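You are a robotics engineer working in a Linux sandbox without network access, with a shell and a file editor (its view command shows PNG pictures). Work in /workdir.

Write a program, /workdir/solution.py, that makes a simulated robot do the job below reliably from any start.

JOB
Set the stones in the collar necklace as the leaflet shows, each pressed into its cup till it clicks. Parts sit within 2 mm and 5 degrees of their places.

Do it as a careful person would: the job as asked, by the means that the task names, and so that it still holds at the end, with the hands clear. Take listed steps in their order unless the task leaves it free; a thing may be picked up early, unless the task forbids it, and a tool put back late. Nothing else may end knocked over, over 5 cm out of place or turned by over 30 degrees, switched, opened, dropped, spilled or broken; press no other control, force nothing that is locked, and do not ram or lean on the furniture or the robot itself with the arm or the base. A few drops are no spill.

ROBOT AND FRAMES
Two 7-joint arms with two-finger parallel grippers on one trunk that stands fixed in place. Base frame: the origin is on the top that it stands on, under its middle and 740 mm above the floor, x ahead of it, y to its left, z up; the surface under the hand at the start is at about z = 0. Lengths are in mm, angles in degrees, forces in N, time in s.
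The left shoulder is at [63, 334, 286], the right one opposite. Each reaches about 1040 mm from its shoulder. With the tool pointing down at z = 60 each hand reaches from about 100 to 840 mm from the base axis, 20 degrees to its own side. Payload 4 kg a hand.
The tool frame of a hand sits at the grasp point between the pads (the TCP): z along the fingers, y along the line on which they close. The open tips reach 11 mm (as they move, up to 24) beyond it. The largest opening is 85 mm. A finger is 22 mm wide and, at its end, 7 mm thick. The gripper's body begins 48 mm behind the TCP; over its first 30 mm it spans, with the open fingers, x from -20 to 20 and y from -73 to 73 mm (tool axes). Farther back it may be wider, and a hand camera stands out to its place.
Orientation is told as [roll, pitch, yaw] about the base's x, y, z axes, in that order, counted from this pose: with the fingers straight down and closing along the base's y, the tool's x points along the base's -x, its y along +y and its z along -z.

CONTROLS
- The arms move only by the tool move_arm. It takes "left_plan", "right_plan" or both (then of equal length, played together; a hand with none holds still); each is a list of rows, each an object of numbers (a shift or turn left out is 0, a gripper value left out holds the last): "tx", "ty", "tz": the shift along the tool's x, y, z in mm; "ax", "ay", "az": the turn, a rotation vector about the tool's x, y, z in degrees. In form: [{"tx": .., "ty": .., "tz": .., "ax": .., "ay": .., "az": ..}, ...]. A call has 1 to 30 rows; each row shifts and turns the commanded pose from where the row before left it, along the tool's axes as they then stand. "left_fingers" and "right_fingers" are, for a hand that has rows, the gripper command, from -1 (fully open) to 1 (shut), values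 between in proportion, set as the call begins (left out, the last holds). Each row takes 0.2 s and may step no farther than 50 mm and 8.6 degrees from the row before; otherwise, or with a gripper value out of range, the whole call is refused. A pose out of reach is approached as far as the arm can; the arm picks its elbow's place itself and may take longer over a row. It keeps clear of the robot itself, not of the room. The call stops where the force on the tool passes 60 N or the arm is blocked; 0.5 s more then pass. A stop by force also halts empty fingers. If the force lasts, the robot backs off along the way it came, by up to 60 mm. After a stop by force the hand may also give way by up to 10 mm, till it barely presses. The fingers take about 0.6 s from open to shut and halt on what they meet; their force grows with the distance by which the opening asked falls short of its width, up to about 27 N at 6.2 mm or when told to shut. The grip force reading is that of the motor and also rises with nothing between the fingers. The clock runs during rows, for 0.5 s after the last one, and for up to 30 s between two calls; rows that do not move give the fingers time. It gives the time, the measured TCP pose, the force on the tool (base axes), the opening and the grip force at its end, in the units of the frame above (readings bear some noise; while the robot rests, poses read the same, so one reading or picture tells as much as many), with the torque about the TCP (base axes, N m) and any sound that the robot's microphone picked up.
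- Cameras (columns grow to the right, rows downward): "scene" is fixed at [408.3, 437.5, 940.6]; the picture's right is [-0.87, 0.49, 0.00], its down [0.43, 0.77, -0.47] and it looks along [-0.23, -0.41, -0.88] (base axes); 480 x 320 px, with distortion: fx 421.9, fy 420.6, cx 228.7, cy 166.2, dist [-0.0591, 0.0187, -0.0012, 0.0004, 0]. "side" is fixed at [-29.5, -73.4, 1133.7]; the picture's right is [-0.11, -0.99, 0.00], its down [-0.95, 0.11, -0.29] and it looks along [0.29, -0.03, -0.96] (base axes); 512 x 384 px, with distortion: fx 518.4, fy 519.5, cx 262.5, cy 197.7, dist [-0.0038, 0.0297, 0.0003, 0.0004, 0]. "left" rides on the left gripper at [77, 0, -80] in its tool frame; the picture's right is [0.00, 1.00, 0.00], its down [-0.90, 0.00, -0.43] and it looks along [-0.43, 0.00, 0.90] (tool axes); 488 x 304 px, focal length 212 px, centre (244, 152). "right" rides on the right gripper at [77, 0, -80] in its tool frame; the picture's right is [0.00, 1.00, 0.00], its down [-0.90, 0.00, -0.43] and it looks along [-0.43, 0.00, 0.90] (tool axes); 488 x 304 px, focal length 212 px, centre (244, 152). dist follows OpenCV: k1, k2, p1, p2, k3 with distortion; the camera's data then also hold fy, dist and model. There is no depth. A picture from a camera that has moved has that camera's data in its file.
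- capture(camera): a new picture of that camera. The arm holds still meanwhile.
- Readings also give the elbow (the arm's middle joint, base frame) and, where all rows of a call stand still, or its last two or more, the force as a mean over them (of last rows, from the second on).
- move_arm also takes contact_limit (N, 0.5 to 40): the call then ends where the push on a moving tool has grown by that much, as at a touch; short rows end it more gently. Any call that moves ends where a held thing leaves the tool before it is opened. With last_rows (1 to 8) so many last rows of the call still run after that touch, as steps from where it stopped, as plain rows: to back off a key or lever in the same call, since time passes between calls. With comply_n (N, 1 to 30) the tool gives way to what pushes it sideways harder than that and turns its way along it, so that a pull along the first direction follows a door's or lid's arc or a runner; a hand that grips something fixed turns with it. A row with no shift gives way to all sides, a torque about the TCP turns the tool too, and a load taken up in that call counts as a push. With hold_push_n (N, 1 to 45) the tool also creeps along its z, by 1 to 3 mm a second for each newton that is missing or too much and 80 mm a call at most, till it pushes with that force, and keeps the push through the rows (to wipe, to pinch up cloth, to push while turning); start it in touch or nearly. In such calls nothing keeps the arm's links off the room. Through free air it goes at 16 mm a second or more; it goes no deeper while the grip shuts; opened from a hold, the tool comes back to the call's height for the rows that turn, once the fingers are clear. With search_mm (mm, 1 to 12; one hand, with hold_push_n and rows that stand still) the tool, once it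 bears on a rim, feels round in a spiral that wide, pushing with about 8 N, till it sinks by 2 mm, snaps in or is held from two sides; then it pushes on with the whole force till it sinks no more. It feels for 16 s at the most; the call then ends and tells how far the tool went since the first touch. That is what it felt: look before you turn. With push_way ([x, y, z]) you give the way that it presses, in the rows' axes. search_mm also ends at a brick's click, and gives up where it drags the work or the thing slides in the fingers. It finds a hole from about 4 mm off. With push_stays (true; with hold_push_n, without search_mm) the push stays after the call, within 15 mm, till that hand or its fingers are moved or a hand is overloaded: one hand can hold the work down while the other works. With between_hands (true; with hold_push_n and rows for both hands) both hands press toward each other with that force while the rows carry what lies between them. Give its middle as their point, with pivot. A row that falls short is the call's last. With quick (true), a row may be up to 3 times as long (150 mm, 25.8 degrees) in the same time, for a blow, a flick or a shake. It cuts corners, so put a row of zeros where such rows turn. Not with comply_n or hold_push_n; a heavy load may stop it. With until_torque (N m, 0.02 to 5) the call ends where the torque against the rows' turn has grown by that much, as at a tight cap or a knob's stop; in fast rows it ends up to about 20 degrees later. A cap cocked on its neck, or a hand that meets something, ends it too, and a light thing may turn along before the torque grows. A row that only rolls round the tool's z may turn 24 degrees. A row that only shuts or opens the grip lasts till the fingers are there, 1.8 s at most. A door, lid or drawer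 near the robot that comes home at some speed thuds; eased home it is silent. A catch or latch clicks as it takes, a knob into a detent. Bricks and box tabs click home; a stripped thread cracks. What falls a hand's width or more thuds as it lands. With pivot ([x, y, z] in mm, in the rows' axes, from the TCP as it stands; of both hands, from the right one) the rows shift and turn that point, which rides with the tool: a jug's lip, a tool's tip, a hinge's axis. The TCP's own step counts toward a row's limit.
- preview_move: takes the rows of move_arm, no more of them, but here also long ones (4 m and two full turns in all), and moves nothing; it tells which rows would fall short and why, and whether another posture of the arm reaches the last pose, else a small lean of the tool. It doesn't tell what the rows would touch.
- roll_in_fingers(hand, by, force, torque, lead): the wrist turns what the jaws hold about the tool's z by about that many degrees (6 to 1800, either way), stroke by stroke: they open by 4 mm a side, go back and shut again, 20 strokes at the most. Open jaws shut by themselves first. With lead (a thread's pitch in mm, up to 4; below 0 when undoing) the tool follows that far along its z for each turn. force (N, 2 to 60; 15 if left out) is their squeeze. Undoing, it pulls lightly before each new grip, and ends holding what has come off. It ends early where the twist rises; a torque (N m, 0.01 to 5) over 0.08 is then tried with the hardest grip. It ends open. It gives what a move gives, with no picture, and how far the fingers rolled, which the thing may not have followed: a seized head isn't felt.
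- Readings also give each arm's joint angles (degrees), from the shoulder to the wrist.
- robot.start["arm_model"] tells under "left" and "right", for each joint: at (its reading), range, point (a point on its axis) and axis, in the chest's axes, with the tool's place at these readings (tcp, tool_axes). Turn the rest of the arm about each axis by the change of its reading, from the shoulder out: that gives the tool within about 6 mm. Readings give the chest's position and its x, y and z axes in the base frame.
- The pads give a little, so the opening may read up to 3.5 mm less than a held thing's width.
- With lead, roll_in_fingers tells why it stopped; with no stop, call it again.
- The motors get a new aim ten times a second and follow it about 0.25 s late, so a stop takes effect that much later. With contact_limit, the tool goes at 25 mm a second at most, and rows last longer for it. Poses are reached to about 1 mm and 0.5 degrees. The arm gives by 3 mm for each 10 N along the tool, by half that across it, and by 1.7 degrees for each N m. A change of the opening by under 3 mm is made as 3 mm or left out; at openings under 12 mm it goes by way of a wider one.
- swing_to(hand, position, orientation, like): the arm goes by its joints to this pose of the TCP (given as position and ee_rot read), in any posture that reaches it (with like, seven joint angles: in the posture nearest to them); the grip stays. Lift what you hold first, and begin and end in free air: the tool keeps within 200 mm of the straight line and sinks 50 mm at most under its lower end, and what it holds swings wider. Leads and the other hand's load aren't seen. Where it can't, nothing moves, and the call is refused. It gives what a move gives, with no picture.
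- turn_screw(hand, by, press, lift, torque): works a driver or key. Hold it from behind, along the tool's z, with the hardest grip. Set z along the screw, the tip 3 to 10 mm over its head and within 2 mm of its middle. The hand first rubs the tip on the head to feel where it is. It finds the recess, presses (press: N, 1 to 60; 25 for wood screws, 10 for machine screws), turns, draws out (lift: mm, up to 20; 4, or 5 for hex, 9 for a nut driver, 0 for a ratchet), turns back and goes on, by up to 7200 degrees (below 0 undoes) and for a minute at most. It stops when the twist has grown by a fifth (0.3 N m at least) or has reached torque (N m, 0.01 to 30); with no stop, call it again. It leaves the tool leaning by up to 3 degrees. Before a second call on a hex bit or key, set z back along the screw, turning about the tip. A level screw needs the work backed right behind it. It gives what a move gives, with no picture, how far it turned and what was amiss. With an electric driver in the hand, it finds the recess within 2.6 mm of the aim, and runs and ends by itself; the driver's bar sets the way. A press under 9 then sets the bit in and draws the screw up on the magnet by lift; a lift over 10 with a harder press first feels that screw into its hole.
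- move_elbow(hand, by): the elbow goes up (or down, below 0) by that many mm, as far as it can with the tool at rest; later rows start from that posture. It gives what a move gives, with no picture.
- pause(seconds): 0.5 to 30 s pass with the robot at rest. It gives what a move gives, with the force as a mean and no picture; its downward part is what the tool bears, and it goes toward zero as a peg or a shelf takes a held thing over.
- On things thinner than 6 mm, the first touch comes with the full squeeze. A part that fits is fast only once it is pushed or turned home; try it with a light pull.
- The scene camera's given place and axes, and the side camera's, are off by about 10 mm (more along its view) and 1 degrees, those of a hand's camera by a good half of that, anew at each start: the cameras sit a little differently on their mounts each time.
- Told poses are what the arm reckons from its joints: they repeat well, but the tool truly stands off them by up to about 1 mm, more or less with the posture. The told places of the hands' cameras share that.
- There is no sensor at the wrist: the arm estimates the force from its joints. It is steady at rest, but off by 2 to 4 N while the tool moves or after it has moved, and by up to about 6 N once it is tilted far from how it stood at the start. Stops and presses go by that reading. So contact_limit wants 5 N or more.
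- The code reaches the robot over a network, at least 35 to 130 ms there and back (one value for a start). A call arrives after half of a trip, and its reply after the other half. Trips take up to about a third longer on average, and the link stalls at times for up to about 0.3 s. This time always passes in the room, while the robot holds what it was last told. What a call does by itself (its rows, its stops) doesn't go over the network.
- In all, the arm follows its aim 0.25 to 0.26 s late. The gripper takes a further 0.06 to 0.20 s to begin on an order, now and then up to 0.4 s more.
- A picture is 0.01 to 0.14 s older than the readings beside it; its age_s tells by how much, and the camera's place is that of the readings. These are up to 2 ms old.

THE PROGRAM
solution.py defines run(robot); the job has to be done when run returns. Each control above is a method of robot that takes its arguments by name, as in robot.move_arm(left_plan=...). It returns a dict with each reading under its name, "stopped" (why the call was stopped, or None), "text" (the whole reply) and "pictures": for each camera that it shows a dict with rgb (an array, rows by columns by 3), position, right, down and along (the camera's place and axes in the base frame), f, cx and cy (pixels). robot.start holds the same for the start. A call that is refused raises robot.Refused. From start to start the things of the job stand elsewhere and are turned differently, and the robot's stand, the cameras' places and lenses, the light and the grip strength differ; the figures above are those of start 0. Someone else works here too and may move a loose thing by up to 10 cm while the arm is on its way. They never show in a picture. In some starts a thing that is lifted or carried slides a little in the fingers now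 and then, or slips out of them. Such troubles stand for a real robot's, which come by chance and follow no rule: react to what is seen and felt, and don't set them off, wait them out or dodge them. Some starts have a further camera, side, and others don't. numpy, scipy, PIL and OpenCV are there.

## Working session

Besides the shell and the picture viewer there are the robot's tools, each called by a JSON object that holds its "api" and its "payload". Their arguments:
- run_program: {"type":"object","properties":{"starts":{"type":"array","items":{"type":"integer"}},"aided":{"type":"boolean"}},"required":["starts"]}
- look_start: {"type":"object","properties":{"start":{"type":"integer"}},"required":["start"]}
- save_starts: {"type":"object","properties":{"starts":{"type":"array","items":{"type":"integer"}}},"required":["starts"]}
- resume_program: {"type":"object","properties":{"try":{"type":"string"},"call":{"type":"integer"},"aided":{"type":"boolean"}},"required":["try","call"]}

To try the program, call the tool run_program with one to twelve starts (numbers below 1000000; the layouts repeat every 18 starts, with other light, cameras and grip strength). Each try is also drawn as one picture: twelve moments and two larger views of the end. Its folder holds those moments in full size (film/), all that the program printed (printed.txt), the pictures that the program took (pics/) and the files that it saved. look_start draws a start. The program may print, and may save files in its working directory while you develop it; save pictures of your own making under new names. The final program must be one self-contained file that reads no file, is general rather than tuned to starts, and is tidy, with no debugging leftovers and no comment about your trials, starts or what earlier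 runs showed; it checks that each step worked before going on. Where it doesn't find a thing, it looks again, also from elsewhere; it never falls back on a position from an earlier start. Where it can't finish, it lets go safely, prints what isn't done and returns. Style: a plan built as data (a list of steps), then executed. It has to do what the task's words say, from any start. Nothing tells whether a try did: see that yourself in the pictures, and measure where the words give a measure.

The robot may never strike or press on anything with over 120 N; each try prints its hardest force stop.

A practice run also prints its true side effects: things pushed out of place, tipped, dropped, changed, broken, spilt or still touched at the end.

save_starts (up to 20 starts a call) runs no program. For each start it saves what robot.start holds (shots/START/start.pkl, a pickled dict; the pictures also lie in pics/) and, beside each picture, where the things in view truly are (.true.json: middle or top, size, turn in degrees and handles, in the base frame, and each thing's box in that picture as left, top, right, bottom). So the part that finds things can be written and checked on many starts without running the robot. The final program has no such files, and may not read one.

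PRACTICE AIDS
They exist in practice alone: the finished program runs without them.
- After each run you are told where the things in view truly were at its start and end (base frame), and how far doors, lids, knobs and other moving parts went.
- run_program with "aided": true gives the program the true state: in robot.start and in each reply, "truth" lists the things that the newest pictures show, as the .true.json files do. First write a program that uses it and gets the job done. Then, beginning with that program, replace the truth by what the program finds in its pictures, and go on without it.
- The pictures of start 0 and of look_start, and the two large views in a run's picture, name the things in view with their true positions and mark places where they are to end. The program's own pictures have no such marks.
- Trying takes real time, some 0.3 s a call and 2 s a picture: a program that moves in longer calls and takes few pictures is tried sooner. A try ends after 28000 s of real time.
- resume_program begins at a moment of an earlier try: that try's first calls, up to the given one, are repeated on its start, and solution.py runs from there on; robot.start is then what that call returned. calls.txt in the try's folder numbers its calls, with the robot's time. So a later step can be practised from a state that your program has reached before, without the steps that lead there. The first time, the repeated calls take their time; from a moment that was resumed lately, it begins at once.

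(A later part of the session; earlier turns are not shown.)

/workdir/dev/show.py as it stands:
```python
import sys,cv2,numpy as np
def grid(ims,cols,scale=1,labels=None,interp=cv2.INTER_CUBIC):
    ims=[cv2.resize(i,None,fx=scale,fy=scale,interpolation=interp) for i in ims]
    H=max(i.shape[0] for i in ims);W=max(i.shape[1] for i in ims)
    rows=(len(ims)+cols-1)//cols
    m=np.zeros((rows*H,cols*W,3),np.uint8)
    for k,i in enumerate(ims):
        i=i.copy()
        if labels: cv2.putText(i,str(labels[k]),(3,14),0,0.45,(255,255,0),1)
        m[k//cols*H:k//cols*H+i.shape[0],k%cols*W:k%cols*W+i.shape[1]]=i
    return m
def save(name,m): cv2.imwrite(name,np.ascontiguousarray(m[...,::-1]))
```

```bash
cd /workdir; cat dev/parts/e_plan.py
```

```text
# ------------------------------------------------------------------------------------------------
# Planning grips and ways
# ------------------------------------------------------------------------------------------------

# The hand behind its fingers as balls (x, y, z, radius) in the tool frame; the last is the camera.
HAND_BALLS = np.array([(0, 30, -58, 21), (0, -30, -58, 21), (0, 0, -62, 22), (0, 0, -95, 38),
                       (0, 0, -130, 42), (0, 0, -180, 44), (0, 0, -245, 44), (0, 0, -310, 46),
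                       (77, 0, -90, 24)], float)
BALL_MARGIN = 14.0
TRAVEL_Z, LOOK_Z, HOVER = 88.0, 66.0, 35.0
OPEN_MIDDLE = np.array([310.0, 0.0, 135.0])
PICK_SLACK, PUT_SLACK = 8.0, 5.0        # how much wider than the stone the fingers open
BAND_MIDDLE = (CHAMFER + BAND_TOP) / 2
TIP_OVER_UNDERSIDE = 2.2                # keeps the fingertips off the rim while the stone sinks in
SPARE_PLACES = [(u, v, MAT_Z) for u in (-20, 30, 80, 130) for v in (-175, -230, -285)]


@functools.lru_cache(maxsize=None)
def hand_probes(opening):
    """Points of the fingers and the balls of the hand, as (x, y, z, radius) in the tool frame."""
    tip, inner = tip_reach(opening), opening / 2
    finger = np.vstack([
        box_corners((-11, -4, 4, 11), (inner, inner + PAD_THICKNESS), (tip, tip - 10, tip - 22)),
        box_corners((-8, 0, 8), (inner + 14,), (tip - 6, tip - 18, tip - 30)),
        box_corners((-15, 15), (inner + 1, inner + 12, inner + 24), (tip - 40,))])
    return np.vstack([with_z(finger, 0), with_z(finger * [1, -1, 1], 0), HAND_BALLS])


class Room:
    """What the hand has to keep clear of, as upright prisms."""

    def __init__(self, board, cups, stones):
        self.board = board
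        posts = [(*board(cup.place)[:2], np.linalg.norm(CUP_OUTLINES[cup.kind], axis=1).max(), RIM_Z)
                 for cup in cups]
        posts += [(*board(cup.place)[:2], np.linalg.norm(OUTLINES[cup.kind], axis=1).max(), HOME_Z + STONE_HEIGHT)
                  for cup in cups if cup.filled]
        for stone in stones:
            flat = stone.pose is not None and stone.pose.tilt < 5
            radius = np.linalg.norm(OUTLINES[stone.kind or "teardrop"], axis=1).max()
            posts.append((*stone.middle[:2], radius + (0.5 if flat else 2.0), stone.middle[2] + (7 if flat else 11)))
        self.posts = np.vstack([COLUMNS, posts])

    def gap(self, poses, opening):
        """The least sideways gap between the hand in these poses and what it doesn't pass over."""
        probes = hand_probes(round(opening))
        points = np.vstack([pose(probes[:, :3]) for pose in poses])
        radius = np.tile(probes[:, 3], len(poses))
        bottom = points[:, 2] - radius - np.where(radius > 0, 4.0, 0.2)
        local = self.board.local(points)
        to_leaflet = local[:, 0] - MAT_BOX[0] + 10 + 0.3 * points[:, 2]
        sides = np.column_stack([
            np.linalg.norm(points[:, None, :2] - self.posts[:, :2], axis=2) - self.posts[:, 2],
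            outside_box(local, MAT_BOX), outside_box(local, PAD_BOX), to_leaflet, np.full(len(points), -50.0)])
        tops = np.r_[self.posts[:, 3], MAT_Z, PAD_Z, 280.0, TABLE_Z]
        return float((np.where(bottom[:, None] < tops, sides, 200.0).min(axis=1)
                      - radius - BALL_MARGIN * (radius > 0)).min())

    def awkwardness(self, hand, pose, opening):
        """A cost of working at a pose and of hovering over it; infinite where that can't be done."""
        poses = [pose, pose.shifted(HOVER * UP)]
        strain = max(hand.strain(each) for each in poses)
        gap = self.gap(poses, opening) if strain < 0.95 else 0.0
        return 2 * strain ** 2 + 0.25 * max(0.0, 6 - gap) if gap > 1 else np.inf

    def way(self, hand, start, end, opening):
        """The poses of a way from start to end that passes over the stones, or None."""
        def raised(pose):
            return pose.at_height(max(pose.p[2], TRAVEL_Z))

        def drawn_out(pose):
            offset = OPEN_MIDDLE - pose.p
            return pose.shifted(offset * 120 / max(120, np.linalg.norm(offset))).at_height(OPEN_MIDDLE[2])

        def righted(pose):
            return tool_pose(pose.p, yaw_and_lean(pose.R)[0])

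        choices = [(raised,), (raised, righted), (raised, drawn_out), (raised, drawn_out, righted),
                   (raised, drawn_out, drawn_out, righted)]
        if np.linalg.norm(end.p - start.p) < 40:
            choices.insert(0, ())
        allowed = min(0.5, self.gap([start], opening)), max(1.0, hand.strain(start))
        for stages in choices:
            out, back = ([*itertools.accumulate(stages, lambda pose, stage: stage(pose), initial=pose)]
                         for pose in (start, end))
            way = hand.route(*out[1:], *back[::-1], start=start)
            if self.gap(way, opening) >= allowed[0] and max(map(hand.strain, way)) <= allowed[1]:
                return way
        return None


@dataclass
class Transfer:
    """How a hand takes a stone and where it lets go of it."""
    cost: float
    hand: Hand
    width: float
    held: Pose          # the stone in the tool's frame
    pick: Pose
    put: Pose = None
    cup: Cup = None


def grip_lines(stone):
    """The level lines along which fingers can close on the band: (point, direction, width)."""
    outline, pose = OUTLINES[stone.kind], stone.pose
    normals = edge_normals(outline)
    if 12 < pose.tilt < 168:
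        normals = np.outer((1, -1), unit(np.cross(UP, pose.R[:, 2])) @ pose.R[:, :2])
    for normal in normals:
        across, along = outline @ normal, outline @ [-normal[1], normal[0]]
        faces = [along[across > across.max() - 0.3], along[across < across.min() + 0.3]]
        low, high = max(face.min() for face in faces), min(face.max() for face in faces)
        if len(normals) == 2 or (high > low - 0.5 and min(map(len, faces)) > 1):
            point = normal * (across.max() + across.min()) / 2 + np.array([-normal[1], normal[0]]) * (low + high) / 2
            yield with_z(point, BAND_MIDDLE), with_z(normal, 0), float(np.ptp(across))


def pitch_pairs(stone, aim):
    """The pitches of the tool at taking and at letting go, with a cost for each pair."""
    tilt = stone.pose.tilt
    if aim != "turn":
        pitches = (0, 10, -10, 20, -20, 30, -30) + ((40, 50) if aim == "shift" else ())
        return [(pitch, pitch, (pitch / 25) ** 2) for pitch in pitches]
    turns = [(tilt - 90, 0.0)] if tilt > 130 else [(tilt - left, left / 25) for left in (0, 15, 28) if left < tilt]
    pairs = [(low, low + by, cost + (low / 35) ** 2 + ((low + by) / 70) ** 2)
             for by, cost in turns for low in range(-35, 1, 5) if low + by <= 72]
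    return pairs + [(high, low, cost) for low, high, cost in pairs]


def grips(stone, aim):
    """Ways to hold the stone, as (cost, width, stone in the tool's frame, pitch at letting go)."""
    shape, pose = SHAPES[stone.kind], stone.pose
    lines = list(grip_lines(stone))
    narrowest = min(width for _, _, width in lines)
    patch = box_corners((-1.5, 0, 1.5), (0,), np.linspace(-2.7, 2.7, 10))
    for (point, direction, width), (first, last, cost) in itertools.product(lines, pitch_pairs(stone, aim)):
        closing = unit((pose.R @ direction) * [1, 1, 0])
        turned = turn(closing * (last - first)) @ pose.R
        if aim == "turn" and angle_between(turned[:, 2], UP) > pose.tilt - abs(last - first) + 2:
            continue
        heights = [((point - shape.corners) @ rotation[2]).max() for rotation in (pose.R, turned)]
        rooms = heights[0] - 0.9, heights[1] - {"set": TIP_OVER_UNDERSIDE, "shift": 0.9, "turn": 0.3}[aim]
        rotation = tool_pose(point, bearing(closing) - 90, first).R.T @ pose.R
        touching = patch @ np.array([np.cross(direction, UP), direction, UP]) @ rotation.T
        if aim == "turn":       # a stone that is left on its side should lie low
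            cost += 0.5 * (heights[1] - 7) * (pose.tilt > 130)
        else:
            cost += 0.4 * (width - narrowest)
        for offset in (0, 2, -2, 3.5, -3.5, 5, -5, 7.5, -7.5):
            depth = min(5.0, *((room - PAD_HALF_WIDTH * abs(np.sin(pitch)) - offset * np.sin(pitch)) / np.cos(pitch)
                               for room, pitch in zip(rooms, np.radians([first, last]))))
            covered = np.mean((touching[:, 2] < depth) & (abs(touching[:, 0] + offset) < PAD_HALF_WIDTH))
            if covered >= 0.5:
                held = Pose(np.array([offset, 0, tip_reach(width) - depth]) - rotation @ point, rotation)
                yield cost + 5 * (1 - covered) + 0.06 * abs(offset), width, held, last


def puts(transfer, kind, pitch, cup, room):
    """The tool's poses at which it could let go: over the cup, or over a spare place on the mat."""
    board = room.board
    if cup is not None:
        for spin in range(0, 360, SYMMETRY[kind]):
            yield Pose(board(with_z(cup.place[:2], SEATED_Z)), about_z(spin) @ board.R) @ transfer.held.inverse()
        return
    for place in board(SPARE_PLACES):
        if (np.linalg.norm(room.posts[:, :2] - place[:2], axis=1) - room.posts[:, 2]).min() > 28:
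            for yaw in range(0, 360, 30):
                rotation = tool_pose(place, yaw, pitch).R @ transfer.held.R
                yield standing_on(SHAPES[kind], rotation, place, MAT_Z) @ transfer.held.inverse()


def detour(hand, start, end):
    change = hand.polar(end) - hand.polar(start)
    return abs(change[3]) / 250 + np.linalg.norm(end.p - start.p) / 600


def completed(transfer, kind, pitch, cup, room):
    """The transfer with its best place of letting go; at an infinite cost if there is none."""
    hand = transfer.hand
    options = [(room.awkwardness(hand, put, transfer.width + PUT_SLACK) + detour(hand, transfer.pick, put), put)
               for put in puts(transfer, kind, pitch, cup, room)]
    cost, put = min(options, key=lambda option: option[0], default=(np.inf, None))
    return replace(transfer, cost=transfer.cost + cost, put=put, cup=cup)


def plan_transfers(stone, aim, cup, hands, room):
    """Transfers that set, turn or shift a stone, the best first."""
    holds, transfers = list(grips(stone, aim)), []
    for hand in hands:
        picks = []
        for cost, width, held, pitch in holds:
            pick = stone.pose @ held.inverse()
            cost += room.awkwardness(hand, pick, width + PICK_SLACK)
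            if np.isfinite(cost):
                cost += 1.5 if hand.parked else detour(hand, hand.goal, pick) + 0.5 * (not hovers(hand, pick))
                picks.append((Transfer(cost, hand, width, held, pick), pitch))
        taken = []
        for transfer, pitch in sorted(picks, key=lambda pick: pick[0].cost):
            apart = [abs(turn_vector(other.pick.R.T @ transfer.pick.R)).max() for other in taken]
            if len(taken) < 10 and min(apart, default=90) > 4:
                transfer = completed(transfer, stone.kind, pitch, cup, room)
                if np.isfinite(transfer.cost):
                    taken.append(transfer)
        transfers += taken
    return sorted(transfers, key=lambda transfer: transfer.cost)


def hovers(hand, pick):
    """Whether the hand stands about over this pose."""
    return (np.linalg.norm(hand.goal.p - pick.p - HOVER * UP) < 7
            and np.linalg.norm(turn_vector(hand.goal.R.T @ pick.R)) < 17)


def viewpoints(hand, point, distance, room, unlike=None):
    """Tool poses from which the camera sees a point from about that far, the best first."""
    options = []
    for twist, pitch, ahead in itertools.product(range(30, 331, 20), (0, 15, -15, 28, -28), (0, 9, 20, 30)):
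        pose = tool_pose(point, bearing(point - hand.shoulder) + twist, pitch)
        sight = pose.R @ turn([0, -ahead, 0]) @ UP
        pose = pose.shifted(-distance * sight - pose.R @ CAMERA_IN_TOOL)
        slant = angle_between(sight, -UP)
        if slant < 46:
            farther = max(0.0, (pose.p[2] - LOOK_Z) / sight[2])
            pose = pose.shifted(-farther * sight)
            cost = room.awkwardness(hand, pose, 60) + (pitch / 30) ** 2 + (slant / 30) ** 2
            cost += farther / 25 + 0.3 * (ahead == 0)
            cost += 0 if hand.parked else detour(hand, hand.goal, pose)
            cost += 3 * (unlike is not None and angle_between(sight, point - unlike.camera.p) < 25)
            options.append((cost, pose))
    return [pose for cost, pose in sorted(options, key=lambda option: option[0]) if np.isfinite(cost)]
```

```bash
cd /workdir; cat dev/parts/f_job.py; cat dev/x1.py; cat dev/data.py
```

```text
# ------------------------------------------------------------------------------------------------
# Doing the job
# ------------------------------------------------------------------------------------------------

CLOSE_LOOK, WIDE_LOOK, LOOK_OPENING = 140.0, 225.0, 50.0
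PRESS_FORCES = (26, 34, 42)
ATTEMPTS = 14


class Job:
    def __init__(self, robot):
        self.hands = [Hand(robot, side) for side in ("left", "right")]
        self.hand = self.hands[0]
        self.cups = [Cup(step, kind, np.array([u, v, RIM_Z])) for step, kind, u, v in PLAN]
        self.board = None
        self.stones = []
        self.carried = None     # the stone in the fingers, with its transfer

    def room(self, without=None):
        return Room(self.board, self.cups, [stone for stone in self.stones if stone is not without])

    # Getting ready

    def prepare(self):
        self.hands[1].park()
        self.find_necklace()
        self.calibrate()
        self.search(OPEN_MIDDLE, lambda: len(self.stones) >= len(self.cups))

    def find_necklace(self):
        hand = self.hand
        for x, y in ((330, -80), (330, 80), (290, -220), (400, -80)):
            hand.move(*hand.route(tool_pose((x, y, 260), 180)), opening=FULL_OPENING)
            score, board, _ = match_necklace(hand.look(), self.cups, np.array([x - 70.0, y]), 160, range(0, 360, 5))
            if score > 0.55:
                self.board = board
                return
        raise Trouble("the necklace wasn't found")

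    def calibrate(self):
        """Find the camera's mount from the cups, seen from all round, and the height by a touch."""
        hand, board, sighted = self.hand, self.board, []
        twists = sorted((60, 130, 200, 280), reverse=bool(hand.polar(hand.goal)[3] > 180))
        for twist, aside in zip(twists + [165, 95, 240], itertools.cycle((55, -55))):
            middle = board([95, 0, 0])
            yaw = bearing(middle - hand.shoulder) + twist
            point = middle + about_z(yaw) @ [20, aside, 125]
            hand.move(*hand.route(tool_pose(point, yaw)), opening=FULL_OPENING)
            view = hand.look()
            _, seen, scale = match_necklace(view, self.cups, middle, 30, bearing(board.R[:, 0]) + np.arange(-4, 5),
                                            (1.0,) if sighted else np.arange(0.88, 1.13, 0.02))
            sightings = sight_cups(view, seen, self.cups, scale, 3.0)
            if len(sightings) >= 2:
                sighted.append((view, sightings))
                hand.mount, board, _ = adjust(sighted, board)
            if len(sighted) >= 4:
                break
        else:
            raise Trouble("the cups can't be made out")
        views = [view for view, _ in sighted]
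        self.feel_height(board([20, 0, PAD_Z]))
        for view in views:
            view.refresh()
        hand.mount, board, misses = adjust([(view, sight_cups(view, board, self.cups) or old) for view, old in sighted], board)
        say('calibrated', hand.side, hand.mount, hand.bias, board.p, bearing(board.R[:, 0]), misses)  # DBG
        if misses > 1.5:
            raise Trouble("the camera can't be calibrated")
        if not any(other.calibrated for other in self.hands):
            self.board = board
        hand.bias += board([95, 0, 0]) - self.board([95, 0, 0])
        for view in views:
            view.refresh()
        hand.white, hand.calibrated = mat_colour(views, self.board), True
        for view in views:
            self.note(view)

    def feel_height(self, point):
        hand, z = self.hand, point[2] + tip_reach(0)
        above = tool_pose(with_z(point[:2], TRAVEL_Z), bearing(point - hand.shoulder) + 180)
        hand.move(*hand.route(above), above.at_height(z + 6), opening=0)
        for _ in range(3):
            if hand.lower_to(z - 4, contact=5) and abs(hand.pose.p[2] - z) < 2.5:
                hand.bias[2] += hand.pose.p[2] - z
                break
        hand.move(above)

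    def use(self, hand):
        if hand is not self.hand:
            say('switch to', hand.side)  # DBG
            self.retire()
            self.hand.park()
            self.hand = hand
            hand.unpark()
        if not hand.calibrated:
            self.calibrate()

    def retire(self):
        """Bring the working hand upright and high over the open middle of the table."""
        hand = self.hand
        twist = np.clip(hand.polar(hand.goal)[3], 80, 280)
        point = np.array([330.0, 30.0 * hand.outward, 220.0])
        pose = tool_pose(point, bearing(point - hand.shoulder) + twist)
        if not self.travel(pose):
            hand.move(hand.goal.shifted(60 * UP))
            hand.swing(pose)

    def travel(self, end, opening=None, then=(), without=None):
        """Go to a pose by a clear way, if there is one and the arm can go on along another."""
        hand = self.hand
        way = self.room(without).way(hand, hand.goal, end, opening or hand.opening)
        say('   no way', hand.polar(hand.goal), hand.polar(end)) if way is None else 0  # DBG
        if way is None or not hand.can_follow([*way, *then]):
            return False
        hand.move(*way, opening=opening)
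        return True

    # Finding stones

    def look_at(self, point, distance, unlike=None):
        for hand in sorted(self.hands, key=lambda hand: hand.parked):
            poses = viewpoints(hand, point, distance, self.room(), unlike)
            if poses:
                self.use(hand)
            for pose in poses[:9:2]:
                if self.travel(pose, opening=FULL_OPENING if distance > CLOSE_LOOK else LOOK_OPENING):
                    view = hand.look()
                    self.note(view)
                    return view
        raise Trouble("there is no place to look from")

    def note(self, view):
        """Bring the list of loose stones up to date with a picture."""
        set_stones = [self.board(cup.place) for cup in self.cups if cup.filled]
        seen = [stone for stone in spot_stones(view, self.board)
                if all(np.linalg.norm((stone.middle - place)[:2]) > 10 for place in set_stones)]
        for stone in list(self.stones):
            match = min(seen, key=lambda other: np.linalg.norm(other.middle - stone.middle), default=None)
            if match is not None and np.linalg.norm((match.middle - stone.middle)[:2]) < 14:
                seen.remove(match)
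                if stone.pose is None:
                    stone.kind, stone.middle = match.kind or stone.kind, match.middle
            elif view.covers(stone.middle, 16) and np.linalg.norm(view.camera.p - stone.middle) < 200:
                self.stones.remove(stone)
        self.stones += seen

    def search(self, near, enough):
        """Look over the table, outward from a place, till enough has been found."""
        unseen = [point for point in level_grid(range(0, 480, 40), range(-490, 360, 40), MAT_Z).reshape(-1, 3)
                  if in_reach(self.board, point)]
        while unseen and not enough():
            target = min(unseen, key=lambda point: np.linalg.norm(point - near))
            patch = [point for point in unseen if np.linalg.norm(point - target) < 100]
            try:
                view = self.look_at(np.mean(patch, axis=0), WIDE_LOOK)
            except Trouble:
                view = None
            unseen = [point for point in unseen if point is not target and not (view and view.covers(point))]
            say('  searched', np.mean(patch, axis=0), len(unseen), len(self.stones))  # DBG

    def measure(self, stone, view):
        """Fit the stone to this picture and the one before; tell whether it is clear how it lies."""
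        kinds = [stone.kind]
        if stone.kind in (None, "pearl") and (stone.pose is None or stone.pose.tilt > 100):
            kinds = {cup.kind for cup in self.cups if not cup.filled}
        for views in [stone.views[-1:] + [view]] + [[view]] * bool(stone.views):
            result = measure_stone(views, stone.middle, kinds, self.board)
            say('  fit', stone.kind, len(views), result and (result[0], result[1](MIDDLE), result[1].tilt, bearing(result[1].R[:, 0]), result[2]), truth_near(stone.middle))  # DBG
            if result is not None and result[2] < 0.6:
                stone.kind, stone.pose, cost = result
                stone.middle, stone.views = stone.pose(MIDDLE), views
                return len(views) > 1 or (stone.pose.tilt < 1 and cost < 0.3)
        stone.pose, stone.views = None, [view]
        return False

    def examine(self, stone):
        stone.views = []
        for _ in range(4):
            view = self.look_at(stone.middle, CLOSE_LOOK, unlike=stone.views[-1] if stone.views else None)
            if stone not in self.stones:
                return False
            if self.measure(stone, view):
                return True
        self.stones.remove(stone)
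        return False

    def find(self, kind):
        """A loose stone of this kind, or one that lies in the way on the pad, measured from close by."""
        def candidates():
            strays = [stone for stone in self.stones if stone.middle[2] > PAD_Z and stone.failures < 3]
            return strays or [stone for stone in self.stones if stone.kind in (kind, None)]

        for _ in range(len(self.cups)):
            self.search(self.hand.goal.p, candidates)
            if not candidates():
                break
            stone = min(candidates(), key=lambda stone: (stone.kind is None, stone.failures,
                                                         np.linalg.norm(stone.middle - self.hand.goal.p)))
            if self.examine(stone) and stone in candidates():
                return stone
        raise Trouble(f"no loose {kind} stone was found")

    # Moving stones

    def approach(self, stone, cup):
        """Choose a transfer and hover over the stone, looking till the hand stands right for it."""
        for _ in range(4):
            for transfer in self.transfers(stone, cup):
                pick, put = transfer.pick, transfer.put
                onward = self.room(stone).way(transfer.hand, pick, put.shifted(HOVER * UP), transfer.width)
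                if onward is None:
                    continue
                if transfer.hand is self.hand and hovers(self.hand, pick):
                    return transfer
                self.use(transfer.hand)
                if self.travel(pick.shifted(HOVER * UP), LOOK_OPENING, [pick, *onward, put], without=stone):
                    break
            else:
                raise Trouble(f"there is no way to take the {stone.kind} stone")
            view = self.hand.look()
            self.note(view)
            if stone not in self.stones or not self.measure(stone, view):
                raise Trouble("the stone doesn't lie as it did")
        raise Trouble("the stone can't be measured well")

    def transfers(self, stone, cup):
        aim = "turn" if stone.pose.tilt > 12 else "set" if stone.pose.tilt < 1 and stone.kind == cup.kind else "shift"
        for aim in dict.fromkeys((aim, "shift")):
            transfers = plan_transfers(stone, aim, cup if aim == "set" else None, self.hands, self.room(stone))
            say('  plan', aim, [(t.hand.side[0], round(t.cost, 1), round(t.hand.polar(t.pick)[5]), round(t.hand.polar(t.pick)[3])) for t in transfers[:6]], len(transfers))  # DBG
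            yield from sorted(transfers, key=lambda transfer: transfer.hand is not transfers[0].hand)

    def take(self, stone, transfer):
        hand, pick = self.hand, transfer.pick
        hand.move(pick.shifted(16 * UP), step=10, opening=transfer.width + PICK_SLACK)
        for _ in range(2):
            if not hand.move(pick, step=3, contact=7) or hand.pose.p[2] < pick.p[2] + 1.5:
                break
        else:
            raise Trouble("a finger came down on something")
        hand.grip(0)
        hand.sounds.clear()
        say('  took', hand.pose.p - pick.p, 'gap', hand.opening, transfer.width, 'held', transfer.held.p, 'pitch', hand.polar(pick)[5], hand.polar(transfer.put)[5], hand.joints)  # DBG
        self.stones.remove(stone)
        self.carried = stone, transfer
        if not -2.0 < hand.opening - transfer.width < 1.6:
            raise Trouble("the fingers didn't close on the stone's band")
        missed = hand.pose.local(pick.p) * [1, 0, 1]
        transfer.held = transfer.held.shifted(missed)

    def carry(self, pose):
        if not self.travel(pose):
            raise Trouble("there is no way to carry the stone")
        if self.hand.opening < self.carried[1].width - 2.5:
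            raise Trouble("the stone has left the fingers")

    def let_go(self):
        """Open a little and lift the fingers off the stone; where the stone was left."""
        (stone, transfer), hand = self.carried, self.hand
        middle = hand.pose(transfer.held(MIDDLE))
        hand.grip(max(hand.opening, transfer.width) + PUT_SLACK)
        self.carried = None
        self.stones.append(Stone(stone.kind, middle, failures=stone.failures))
        hand.move(hand.goal.shifted(18 * UP), step=6)
        return self.stones[-1]

    def put_down(self, transfer):
        hand = self.hand
        self.carry(transfer.put.shifted(8 * UP))
        hand.move(transfer.put.shifted(-2.5 * UP), step=1.5, contact=5)
        say('  put', hand.pose.p - transfer.put.p, hand.force, hand.joints)  # DBG
        self.let_go().failures = -1

    def aim_at_cup(self, transfer):
        """Look at the cup and the held stone; the tool's pose that seats the one in the other."""
        hand, cup, put = self.hand, transfer.cup, transfer.put
        ahead = unit(put.R[:, 0] * [1, 1, 0])
        for back in (20, 38, 55):
            self.carry(put.shifted(HOVER * UP - (back + max(0, 25 * put.R[2, 0])) * ahead))
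            view = hand.look()
            middle = measure_cup(view, brightness(view), self.board, cup.kind, cup.place, 2.5)
            seen = measure_held(view, cup.kind, transfer.held)
            say('  hover cup', None if middle is None else (middle - self.board(cup.place)) @ put.R, 'held', seen and (seen[0].p - transfer.held.p, turn_vector(seen[0].R @ transfer.held.R.T)[2], seen[1]), 'true', truth_in_hand(view), transfer.held([0, 0, 6]))  # DBG
            VIEWS[-1].update(held=(transfer.held.p, transfer.held.R), kind=cup.kind)  # DBG
            if middle is not None:
                held = seen[0] if seen and seen[1] < 0.25 and cup.kind != "pearl" else transfer.held
                stone = put @ held
                spin = wrap(bearing(self.board.R[:, 0]) - bearing(stone.R[:, 0]), SYMMETRY[cup.kind])
                return Pose(with_z(middle[:2], SEATED_Z), about_z(spin) @ stone.R) @ held.inverse()
        raise Trouble("the cup can't be made out")

    def seat(self, transfer):
        hand = self.hand
        for _ in range(3):
            put = self.aim_at_cup(transfer)
            put = EXPERIMENT(self, put)  # DBG
            hand.move(put.shifted(18 * UP), put.shifted(6 * UP), step=20)
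            touched = hand.move(put.shifted(-3 * UP), step=1.2, contact=6)
            say('  seat', touched, put.local(hand.pose.p), hand.force, hand.sounds[-1:])  # DBG
            if hand.pose.p[2] > put.p[2] + 0.6:
                hand.feel_in(3)
                say('  search', put.local(hand.pose.p), hand.force, LAST[0]['stopped'])  # DBG
            if hand.pose.p[2] < put.p[2] + 0.6:
                return
        raise Trouble("the stone doesn't sink into its cup")

    def press(self, stone, cup):
        """Press the seated stone home with the shut fingertips."""
        hand, top = self.hand, SEATED_Z + STONE_HEIGHT + tip_reach(0)
        pose = tool_pose(with_z(stone.middle[:2], top), yaw_and_lean(hand.goal.R)[0])
        hand.move(pose.shifted(10 * UP), opening=0)
        for force in PRESS_FORCES:
            if hand.has_heard("snap"):
                break
            hand.lower_to(top - 5)
            say('  top', pose.local(hand.pose.p), hand.force, hand.opening)  # DBG
            if abs(hand.pose.p[2] - top) > 3:
                raise Trouble("the stone doesn't sit in its cup")
            depth = hand.press(force)
            say('  press', depth - top, hand.sounds)  # DBG
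        if not hand.has_heard("snap"):
            raise Trouble("the stone didn't snap in")
        cup.filled = True
        self.stones.remove(stone)

    def recover(self):
        """Lay down what the hand may still hold, or look for what it has lost."""
        hand = self.hand
        hand.move(hand.goal.at_height(max(hand.goal.p[2], TRAVEL_Z)), step=20)
        if self.carried is None:
            return
        stone, transfer = self.carried
        if hand.opening < 6:
            self.carried = None
            self.look_at(with_z(hand.goal.p[:2], PAD_Z), WIDE_LOOK)
            return
        pitch = hand.polar(transfer.pick)[5]
        transfer = completed(replace(transfer, cost=0, pick=hand.goal), stone.kind, pitch, None, self.room())
        if transfer.put is None:
            raise Trouble("there is no place to lay the stone down")
        self.put_down(transfer)

    def fill(self, cup):
        troubled = False
        for _ in range(ATTEMPTS):
            stone = None
            try:
                if troubled:
                    self.recover()
                    troubled = False
                stone = self.find(cup.kind)
                transfer = self.approach(stone, cup)
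                self.take(stone, transfer)
                if transfer.cup is None:
                    self.put_down(transfer)
                    continue
                self.seat(transfer)
                self.press(self.let_go(), cup)
                return
            except Trouble as trouble:
                print(f"step {cup.step}, {cup.kind}: {trouble}; trying again")
                if stone is not None:
                    stone.failures += 1
                troubled = True
        raise Trouble(f"a {cup.kind} stone couldn't be set")


def run(robot):
    robot = Logged(robot)  # DBG
    job = Job(robot)
    try:
        job.prepare()
        for cup in job.cups:
            say('CUP', cup.kind, cup.place)  # DBG
            job.fill(cup)
    except Trouble as trouble:
        print(f"Stopped: {trouble}.")
    finally:  # DBG
        dump(job)  # DBG
    job.retire()
    empty = [f"step {cup.step} {cup.kind}" for cup in job.cups if not cup.filled]
    print("Not done: " + ", ".join(empty) if empty else "All stones are set.")

def run(robot):
    robot=Logged(robot); h=Hand(robot,'right' if robot.start['right_position'][2]<150 else 'left'); s=h.side
    z=h.told.p[2]; print(h.joints)
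    h.lower_to(z-16); top=h.told.p.copy(); f0=h.force.copy(); print('top',top,h.force)
    start=h.goal
    def show(tag): print(tag,fmt(h.told.p-top),fmt(h.force),LAST[0][s+'_ft_torque'],h.sounds,h.opening,LAST[0]['stopped'])
    for opts in (dict(hold_push_n=42),dict(hold_push_n=34,comply_n=2)):
        try:
            h.read(robot.move_arm(**{s+'_plan':[{"tz": 0}] * 6},**opts)); show(opts)
        except robot.Refused as e: print('refused',e); continue
        h.read(robot.move_arm(**{s+'_plan':[{"tz": -12}] * 2})); h.aim=h.told; h.readings=1; show('up')
        if h.sounds: return
        h.move(start.shifted(5*UP)); h.lower_to(z-16); show('top')
    start=h.goal; side=np.zeros(3)
    for d in (4,8,11,13,15,17,19,21,23,25):
        h.send([r for r,_ in h.rows([start.shifted(side-d*UP)])]); h.aim=start.shifted(side-d*UP)
        show((d,fmt(side)))
        side=side+0.25*(h.force-f0)*[1,1,0]
        if h.sounds or h.force[2]>48: break
    h.move(start.shifted(10*UP))
import pickle,glob,sys,numpy as np,cv2,re
sys.path.insert(0,'/workdir/dev')
from show import *
np.set_printoptions(suppress=True,linewidth=200,precision=2)
for f in sorted(glob.glob('/workdir/dev/parts/[a-z]_*.py')): exec(compile(open(f).read(),f,'exec'))
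exec(open('/workdir/dev/debug.py').read())
class FakeHand:
    def __init__(s,mount,bias): s.mount,s.bias=mount,bias
def load(run,keep=None):
    d=pickle.load(open(f'/workdir/runs/{run}/log.pkl','rb')); out=[]
    for e in d['log']:
        if e['side'] not in d['hands'] or (keep and not keep(e)): continue
        m,b,bp,bR,*w=d['hands'][e['side']]
        if e['pic']['rgb'].ndim<3: e['pic']['rgb']=cv2.imdecode(e['pic']['rgb'],1)
        h=FakeHand(m,b); h.white=w[0] if w else None; h.told=Pose(*e['told']); h.opening=e['opening']
        v=View(h,e['pic']); v.tag=e['tag']; v.truth=e['truth']; v.board=Pose(bp,bR); v.run=run; v.side=e['side']; v.e=e; out.append(v)
    for side in ([] if w else d['hands']):
        vs=[v for v in out if v.side==side]; w=mat_colour([v for v in vs if v.tag=='cal'],vs[0].board)
        for v in vs: v.hand.white=w
    return out
def cups_at(run):
    L=[(int(l.split()[0][1:])) for l in open(f'/workdir/runs/{run}/dbg.txt') if ' CUP ' in l]
    return lambda tag:sum(t<tag for t in L)-1
RUNS=['009_start1','010_start20','010_start22','010_start6','010_start31','010_start15']
```

```bash
cd /workdir; ls runs; cat runs/013_start0/printed.txt | head -40; sed -n 1,80p runs/013_start0/dbg.txt | cut -c1-260
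```

```text
002_start1
004_start0
005_start0
006_start0
007_start0
008_start1
009_start1
010_start15
010_start20
010_start22
010_start31
010_start6
011_start15
012_start3
013_start0
013_start1
013_start13
013_start3
013_start4
013_start6
013_start7
013_start9
014_start0
015_start0
016_start0
017_start0
018_start0
Stopped: a hexagon stone couldn't be set.
Not done: step 6 hexagon
#15 calibrated left [-0.91 -0.56 -10.8 -0.16 -0.20 0.48] [0.00 0.00 0.07] [351.4 -118.0 0.00] 179.93 0.39
#18   searched [320.0 -10.0 10.0] 158 9
#21   searched [368.9 -125.6 10.0] 131 9
#24   searched [270.0 200.0 10.0] 100 12
#27   searched [80.0 -2.00 10.0] 87 12
#30   searched [384.0 -258.0 10.0] 80 12
#33   searched [365.0 315.0 10.0] 71 12
#36   searched [25.0 -125.0 10.0] 49 12
#39   searched [80.0 250.0 10.0] 45 13
#42   searched [313.3 -366.7 10.0] 21 16
#42 CUP pearl [69.3 29.2 27.0]
#45   fit pearl 1 (pearl [113.6 2.16 5.20] 0.00 -61.62 0.04) T:pear [114.0, 2.0, 6.0] y76.0 t0
#45   plan set ((l 4.90 -20 244) (l 5.00 -20 274) (l 5.10 -10 244) (l 5.20 -20 214) (l 5.20 -10 274) (l 5.30 -20 304)) 12
#48   fit pearl 2 (pearl [113.5 2.22 5.20] 0.00 -92.05 0.38) T:pear [114.0, 2.0, 6.0] y76.0 t0
#48   plan set ((l 3.90 -20 244) (l 4.20 -10 244) (l 4.50 -20 273) (l 4.80 -10 274) (l 4.80 -20 304) (l 5.00 -20 214)) 12
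#51   took [-0.37 -0.36 0.66] gap 14.00 13.52 held [8.75 0.00 27.5] pitch -20.00 -20.00 (92.60 44.80 38.00 118.10 -50.60 54.60 -1.50)
#54   hover cup [-0.39 0.36 0.14] held ([0.65 -0.00 -0.24] -0.00 0.16) true ([8.60 -0.34 21.8] 0) [7.15 0.00 22.4]
#56   seat False [-0.06 -0.02 -0.08] [-1.20 0.60 4.30] ()
#60   top [-0.10 -0.18 0.00] [-0.50 -0.10 1.40] 0.00
#62   press -0.50 ()
#63   top [-0.35 0.41 -0.30] [-0.10 0.30 -1.30] 0.00
#65   press -0.60 ()
#66   top [0.04 0.72 0.00] [-0.10 -0.10 1.10] 0.00
#68   press -1.50 (snap)
#68 CUP pearl [69.3 -29.2 27.0]
#71   fit pearl 1 (pearl [261.4 85.7 15.2] 0.00 -102.72 0.02) T:pear [262.0, 86.0, 16.0] y54.0 t0
#71   plan set ((l 2.70 0 233) (l 2.80 0 263) (l 2.90 0 203) (l 2.90 0 293) (l 3.00 0 173) (l 3.10 0 143)) 20
#74   fit pearl 2 (pearl [261.1 85.9 15.2] 0.00 -102.48 0.02) T:pear [262.0, 86.0, 16.0] y54.0 t0
#74   plan set ((l 2.20 0 233) (l 2.80 0 203) (l 2.80 0 263) (l 2.80 -10 234) (l 2.90 0 173) (l 2.90 0 293)) 20
#77   took [-0.36 -0.36 -0.15] gap 13.70 13.52 held [-0.00 0.00 26.6] pitch 0.00 0.00 (81.20 37.00 42.90 131.80 -53.90 30.70 2.70)
#80   hover cup [0.29 0.08 0.00] held ([-0.97 -0.00 0.00] -0.00 0.15) true ([0.86 -0.60 20.6] 1) [0.37 0.00 20.4]
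#82   seat True [-0.92 0.26 -0.20] [-0.70 -0.20 1.00] ()
#86   top [0.20 0.62 0.00] [1.40 0.30 1.40] 0.00
#88   press -0.60 ()
#89   top [0.17 0.11 0.00] [-0.20 -0.50 1.30] 0.00
#91   press -0.50 ()
#92   top [-0.25 0.12 0.00] [-0.50 -0.60 0.20] 0.00
#94   press -0.80 (snap)
#94 CUP pearl [28.8 71.2 27.0]
#97   fit pearl 1 (pearl [93.4 48.7 5.20] 0.00 28.40 0.04) T:pear [94.0, 49.0, 6.0] y-49.0 t0
#97   plan set ((r 5.30 -10 139) (r 5.50 -20 109) (r 5.50 -20 139) (r 5.50 -20 168) (l 5.50 -20 276) (r 5.70 -10 168)) 9
#97 switch to right
#112 calibrated right [0.56 -4.05 5.10 0.53 0.03 0.41] [0.00 0.00 -0.33] [351.0 -117.9 0.00] -179.92 0.37
#115   fit pearl 2 (pearl [92.6 49.0 5.20] 0.00 17.89 0.04) T:pear [94.0, 49.0, 6.0] y-49.0 t0
#115   plan set ((r 4.10 -20 128) (r 4.10 -10 128) (r 4.60 -20 158) (r 4.70 -10 158) (r 4.70 -20 98) (r 4.80 -20 188)) 9
#118   took [0.54 -0.11 -0.04] gap 13.70 13.52 held [8.75 0.00 27.5] pitch -20.00 -20.00 (58.50 46.90 -24.10 104.70 4.90 45.50 -49.00)
#121   hover cup [0.38 0.11 -0.14] held ([-1.60 -0.00 0.57] 0.00 0.29) true ([7.08 0.89 22.1] 0) [6.30 0.00 22.0]
#123   seat True [-0.05 0.24 0.01] [-0.40 0.80 1.00] ()
#127   top [0.01 -0.07 -0.20] [-0.70 0.10 2.50] 0.00
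#129   press -1.30 (snap)
#129 CUP pearl [28.8 -71.2 27.0]
#132   fit pearl 1 (pearl [258.1 272.1 5.20] 0.00 -32.60 0.05) T:pear [259.0, 272.0, 6.0] y171.0 t0
#132   plan set ((r 2.70 0 151) (r 2.80 0 121) (r 2.80 0 181) (r 2.90 0 91) (r 2.90 0 211) (r 3.00 0 61)) 18
#135   fit pearl 2 (pearl [258.4 271.7 5.20] 0.00 -32.62 0.04) T:pear [259.0, 272.0, 6.0] y171.0 t0
#135   plan set ((r 2.10 0 151) (r 2.70 0 181) (r 2.70 0 121) (r 2.90 0 211) (r 2.90 0 91) (r 3.00 0 241)) 18
#138   took [0.65 -0.17 0.25] gap 13.70 13.52 held [0.00 0.00 26.6] pitch 0.00 0.00 (64.80 61.20 -16.20 60.50 16.50 60.50 -38.90)
#141   hover cup [0.23 -0.16 0.00] held None true ([0.51 -0.15 21.2] 0) [-0.36 0.00 20.8]
#143   seat False [0.01 0.68 -0.00] [-0.50 0.10 6.00] ()
#147   top [-0.09 -0.04 -0.20] [-1.50 1.60 0.30] 0.00
#149   press -0.40 ()
#150   top [0.08 0.11 -0.20] [-1.90 2.10 1.20] 0.00
#152   press -1.50 (snap)
#152 CUP round [75.0 0.00 27.0]
#152 switch to left
#160   fit round 1 (round [106.1 -222.5 5.20] 0.00 132.90 0.03) T:roun [107.0, -223.0, 6.0] y11.0 t0
#160   plan set ((l 3.20 0 82) (l 3.80 10 83) (l 4.00 0 293) (l 4.00 0 262) (l 4.40 0 203) (l 4.40 0 54)) 10
#163   fit round 2 (round [105.9 -222.5 5.20] 0.00 132.80 0.05) T:roun [107.0, -223.0, 6.0] y11.0 t0
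#163   plan set ((l 2.60 0 82) (l 3.70 10 83) (l 3.80 0 293) (l 3.90 0 262) (l 4.40 0 54) (l 4.60 -10 263)) 10
#166   took [0.60 -0.78 1.62] gap 17.20 17.39 held [7.50 0.00 26.5] pitch 0.00 0.00 (86.30 50.60 3.50 82.50 -3.60 46.80 100.50)
#169   hover cup [0.71 -0.70 0.00] held ([1.18 -0.00 0.00] -0.00 0.08) true ([7.88 -0.97 22.3] 0) [8.13 0.00 22.1]
#171   seat False [0.81 -0.39 -0.30] [-2.70 0.50 2.80] ()
#175   top [0.19 -0.56 -0.10] [-0.70 -0.50 1.00] 0.00
#177   press -0.40 (snap)
#177 CUP round [53.1 54.1 27.0]
#180   fit round 1 (round [217.3 -335.9 15.2] 0.00 164.36 0.04) T:roun [218.0, -336.0, 16.0] y81.0 t0
#180   plan set ((l 2.70 0 166) (l 2.70 0 196) (l 2.80 0 136) (l 3.00 0 226) (l 3.10 0 106) (l 3.30 0 256)) 13
#183   fit round 2 (round [217.7 -335.4 15.2] 0.00 75.01 0.05) T:roun [218.0, -336.0, 16.0] y81.0 t0
#183   plan set ((l 2.10 0 167) (l 2.60 0 197) (l 2.80 0 227) (l 2.80 0 137) (l 3.10 10 167) (l 3.10 0 107)) 13
#186   took [0.38 0.24 0.02] gap 17.20 17.39 held [0.00 -0.00 26.5] pitch 0.00 0.00 (84.30 67.80 25.20 43.30 -24.50 72.60 23.80)
#189   hover cup [0.83 0.05 0.00] held ([1.24 0.00 0.00] -0.00 0.23) true ([0.99 -0.07 19.6] 0) [0.24 -0.00 20.5]
```

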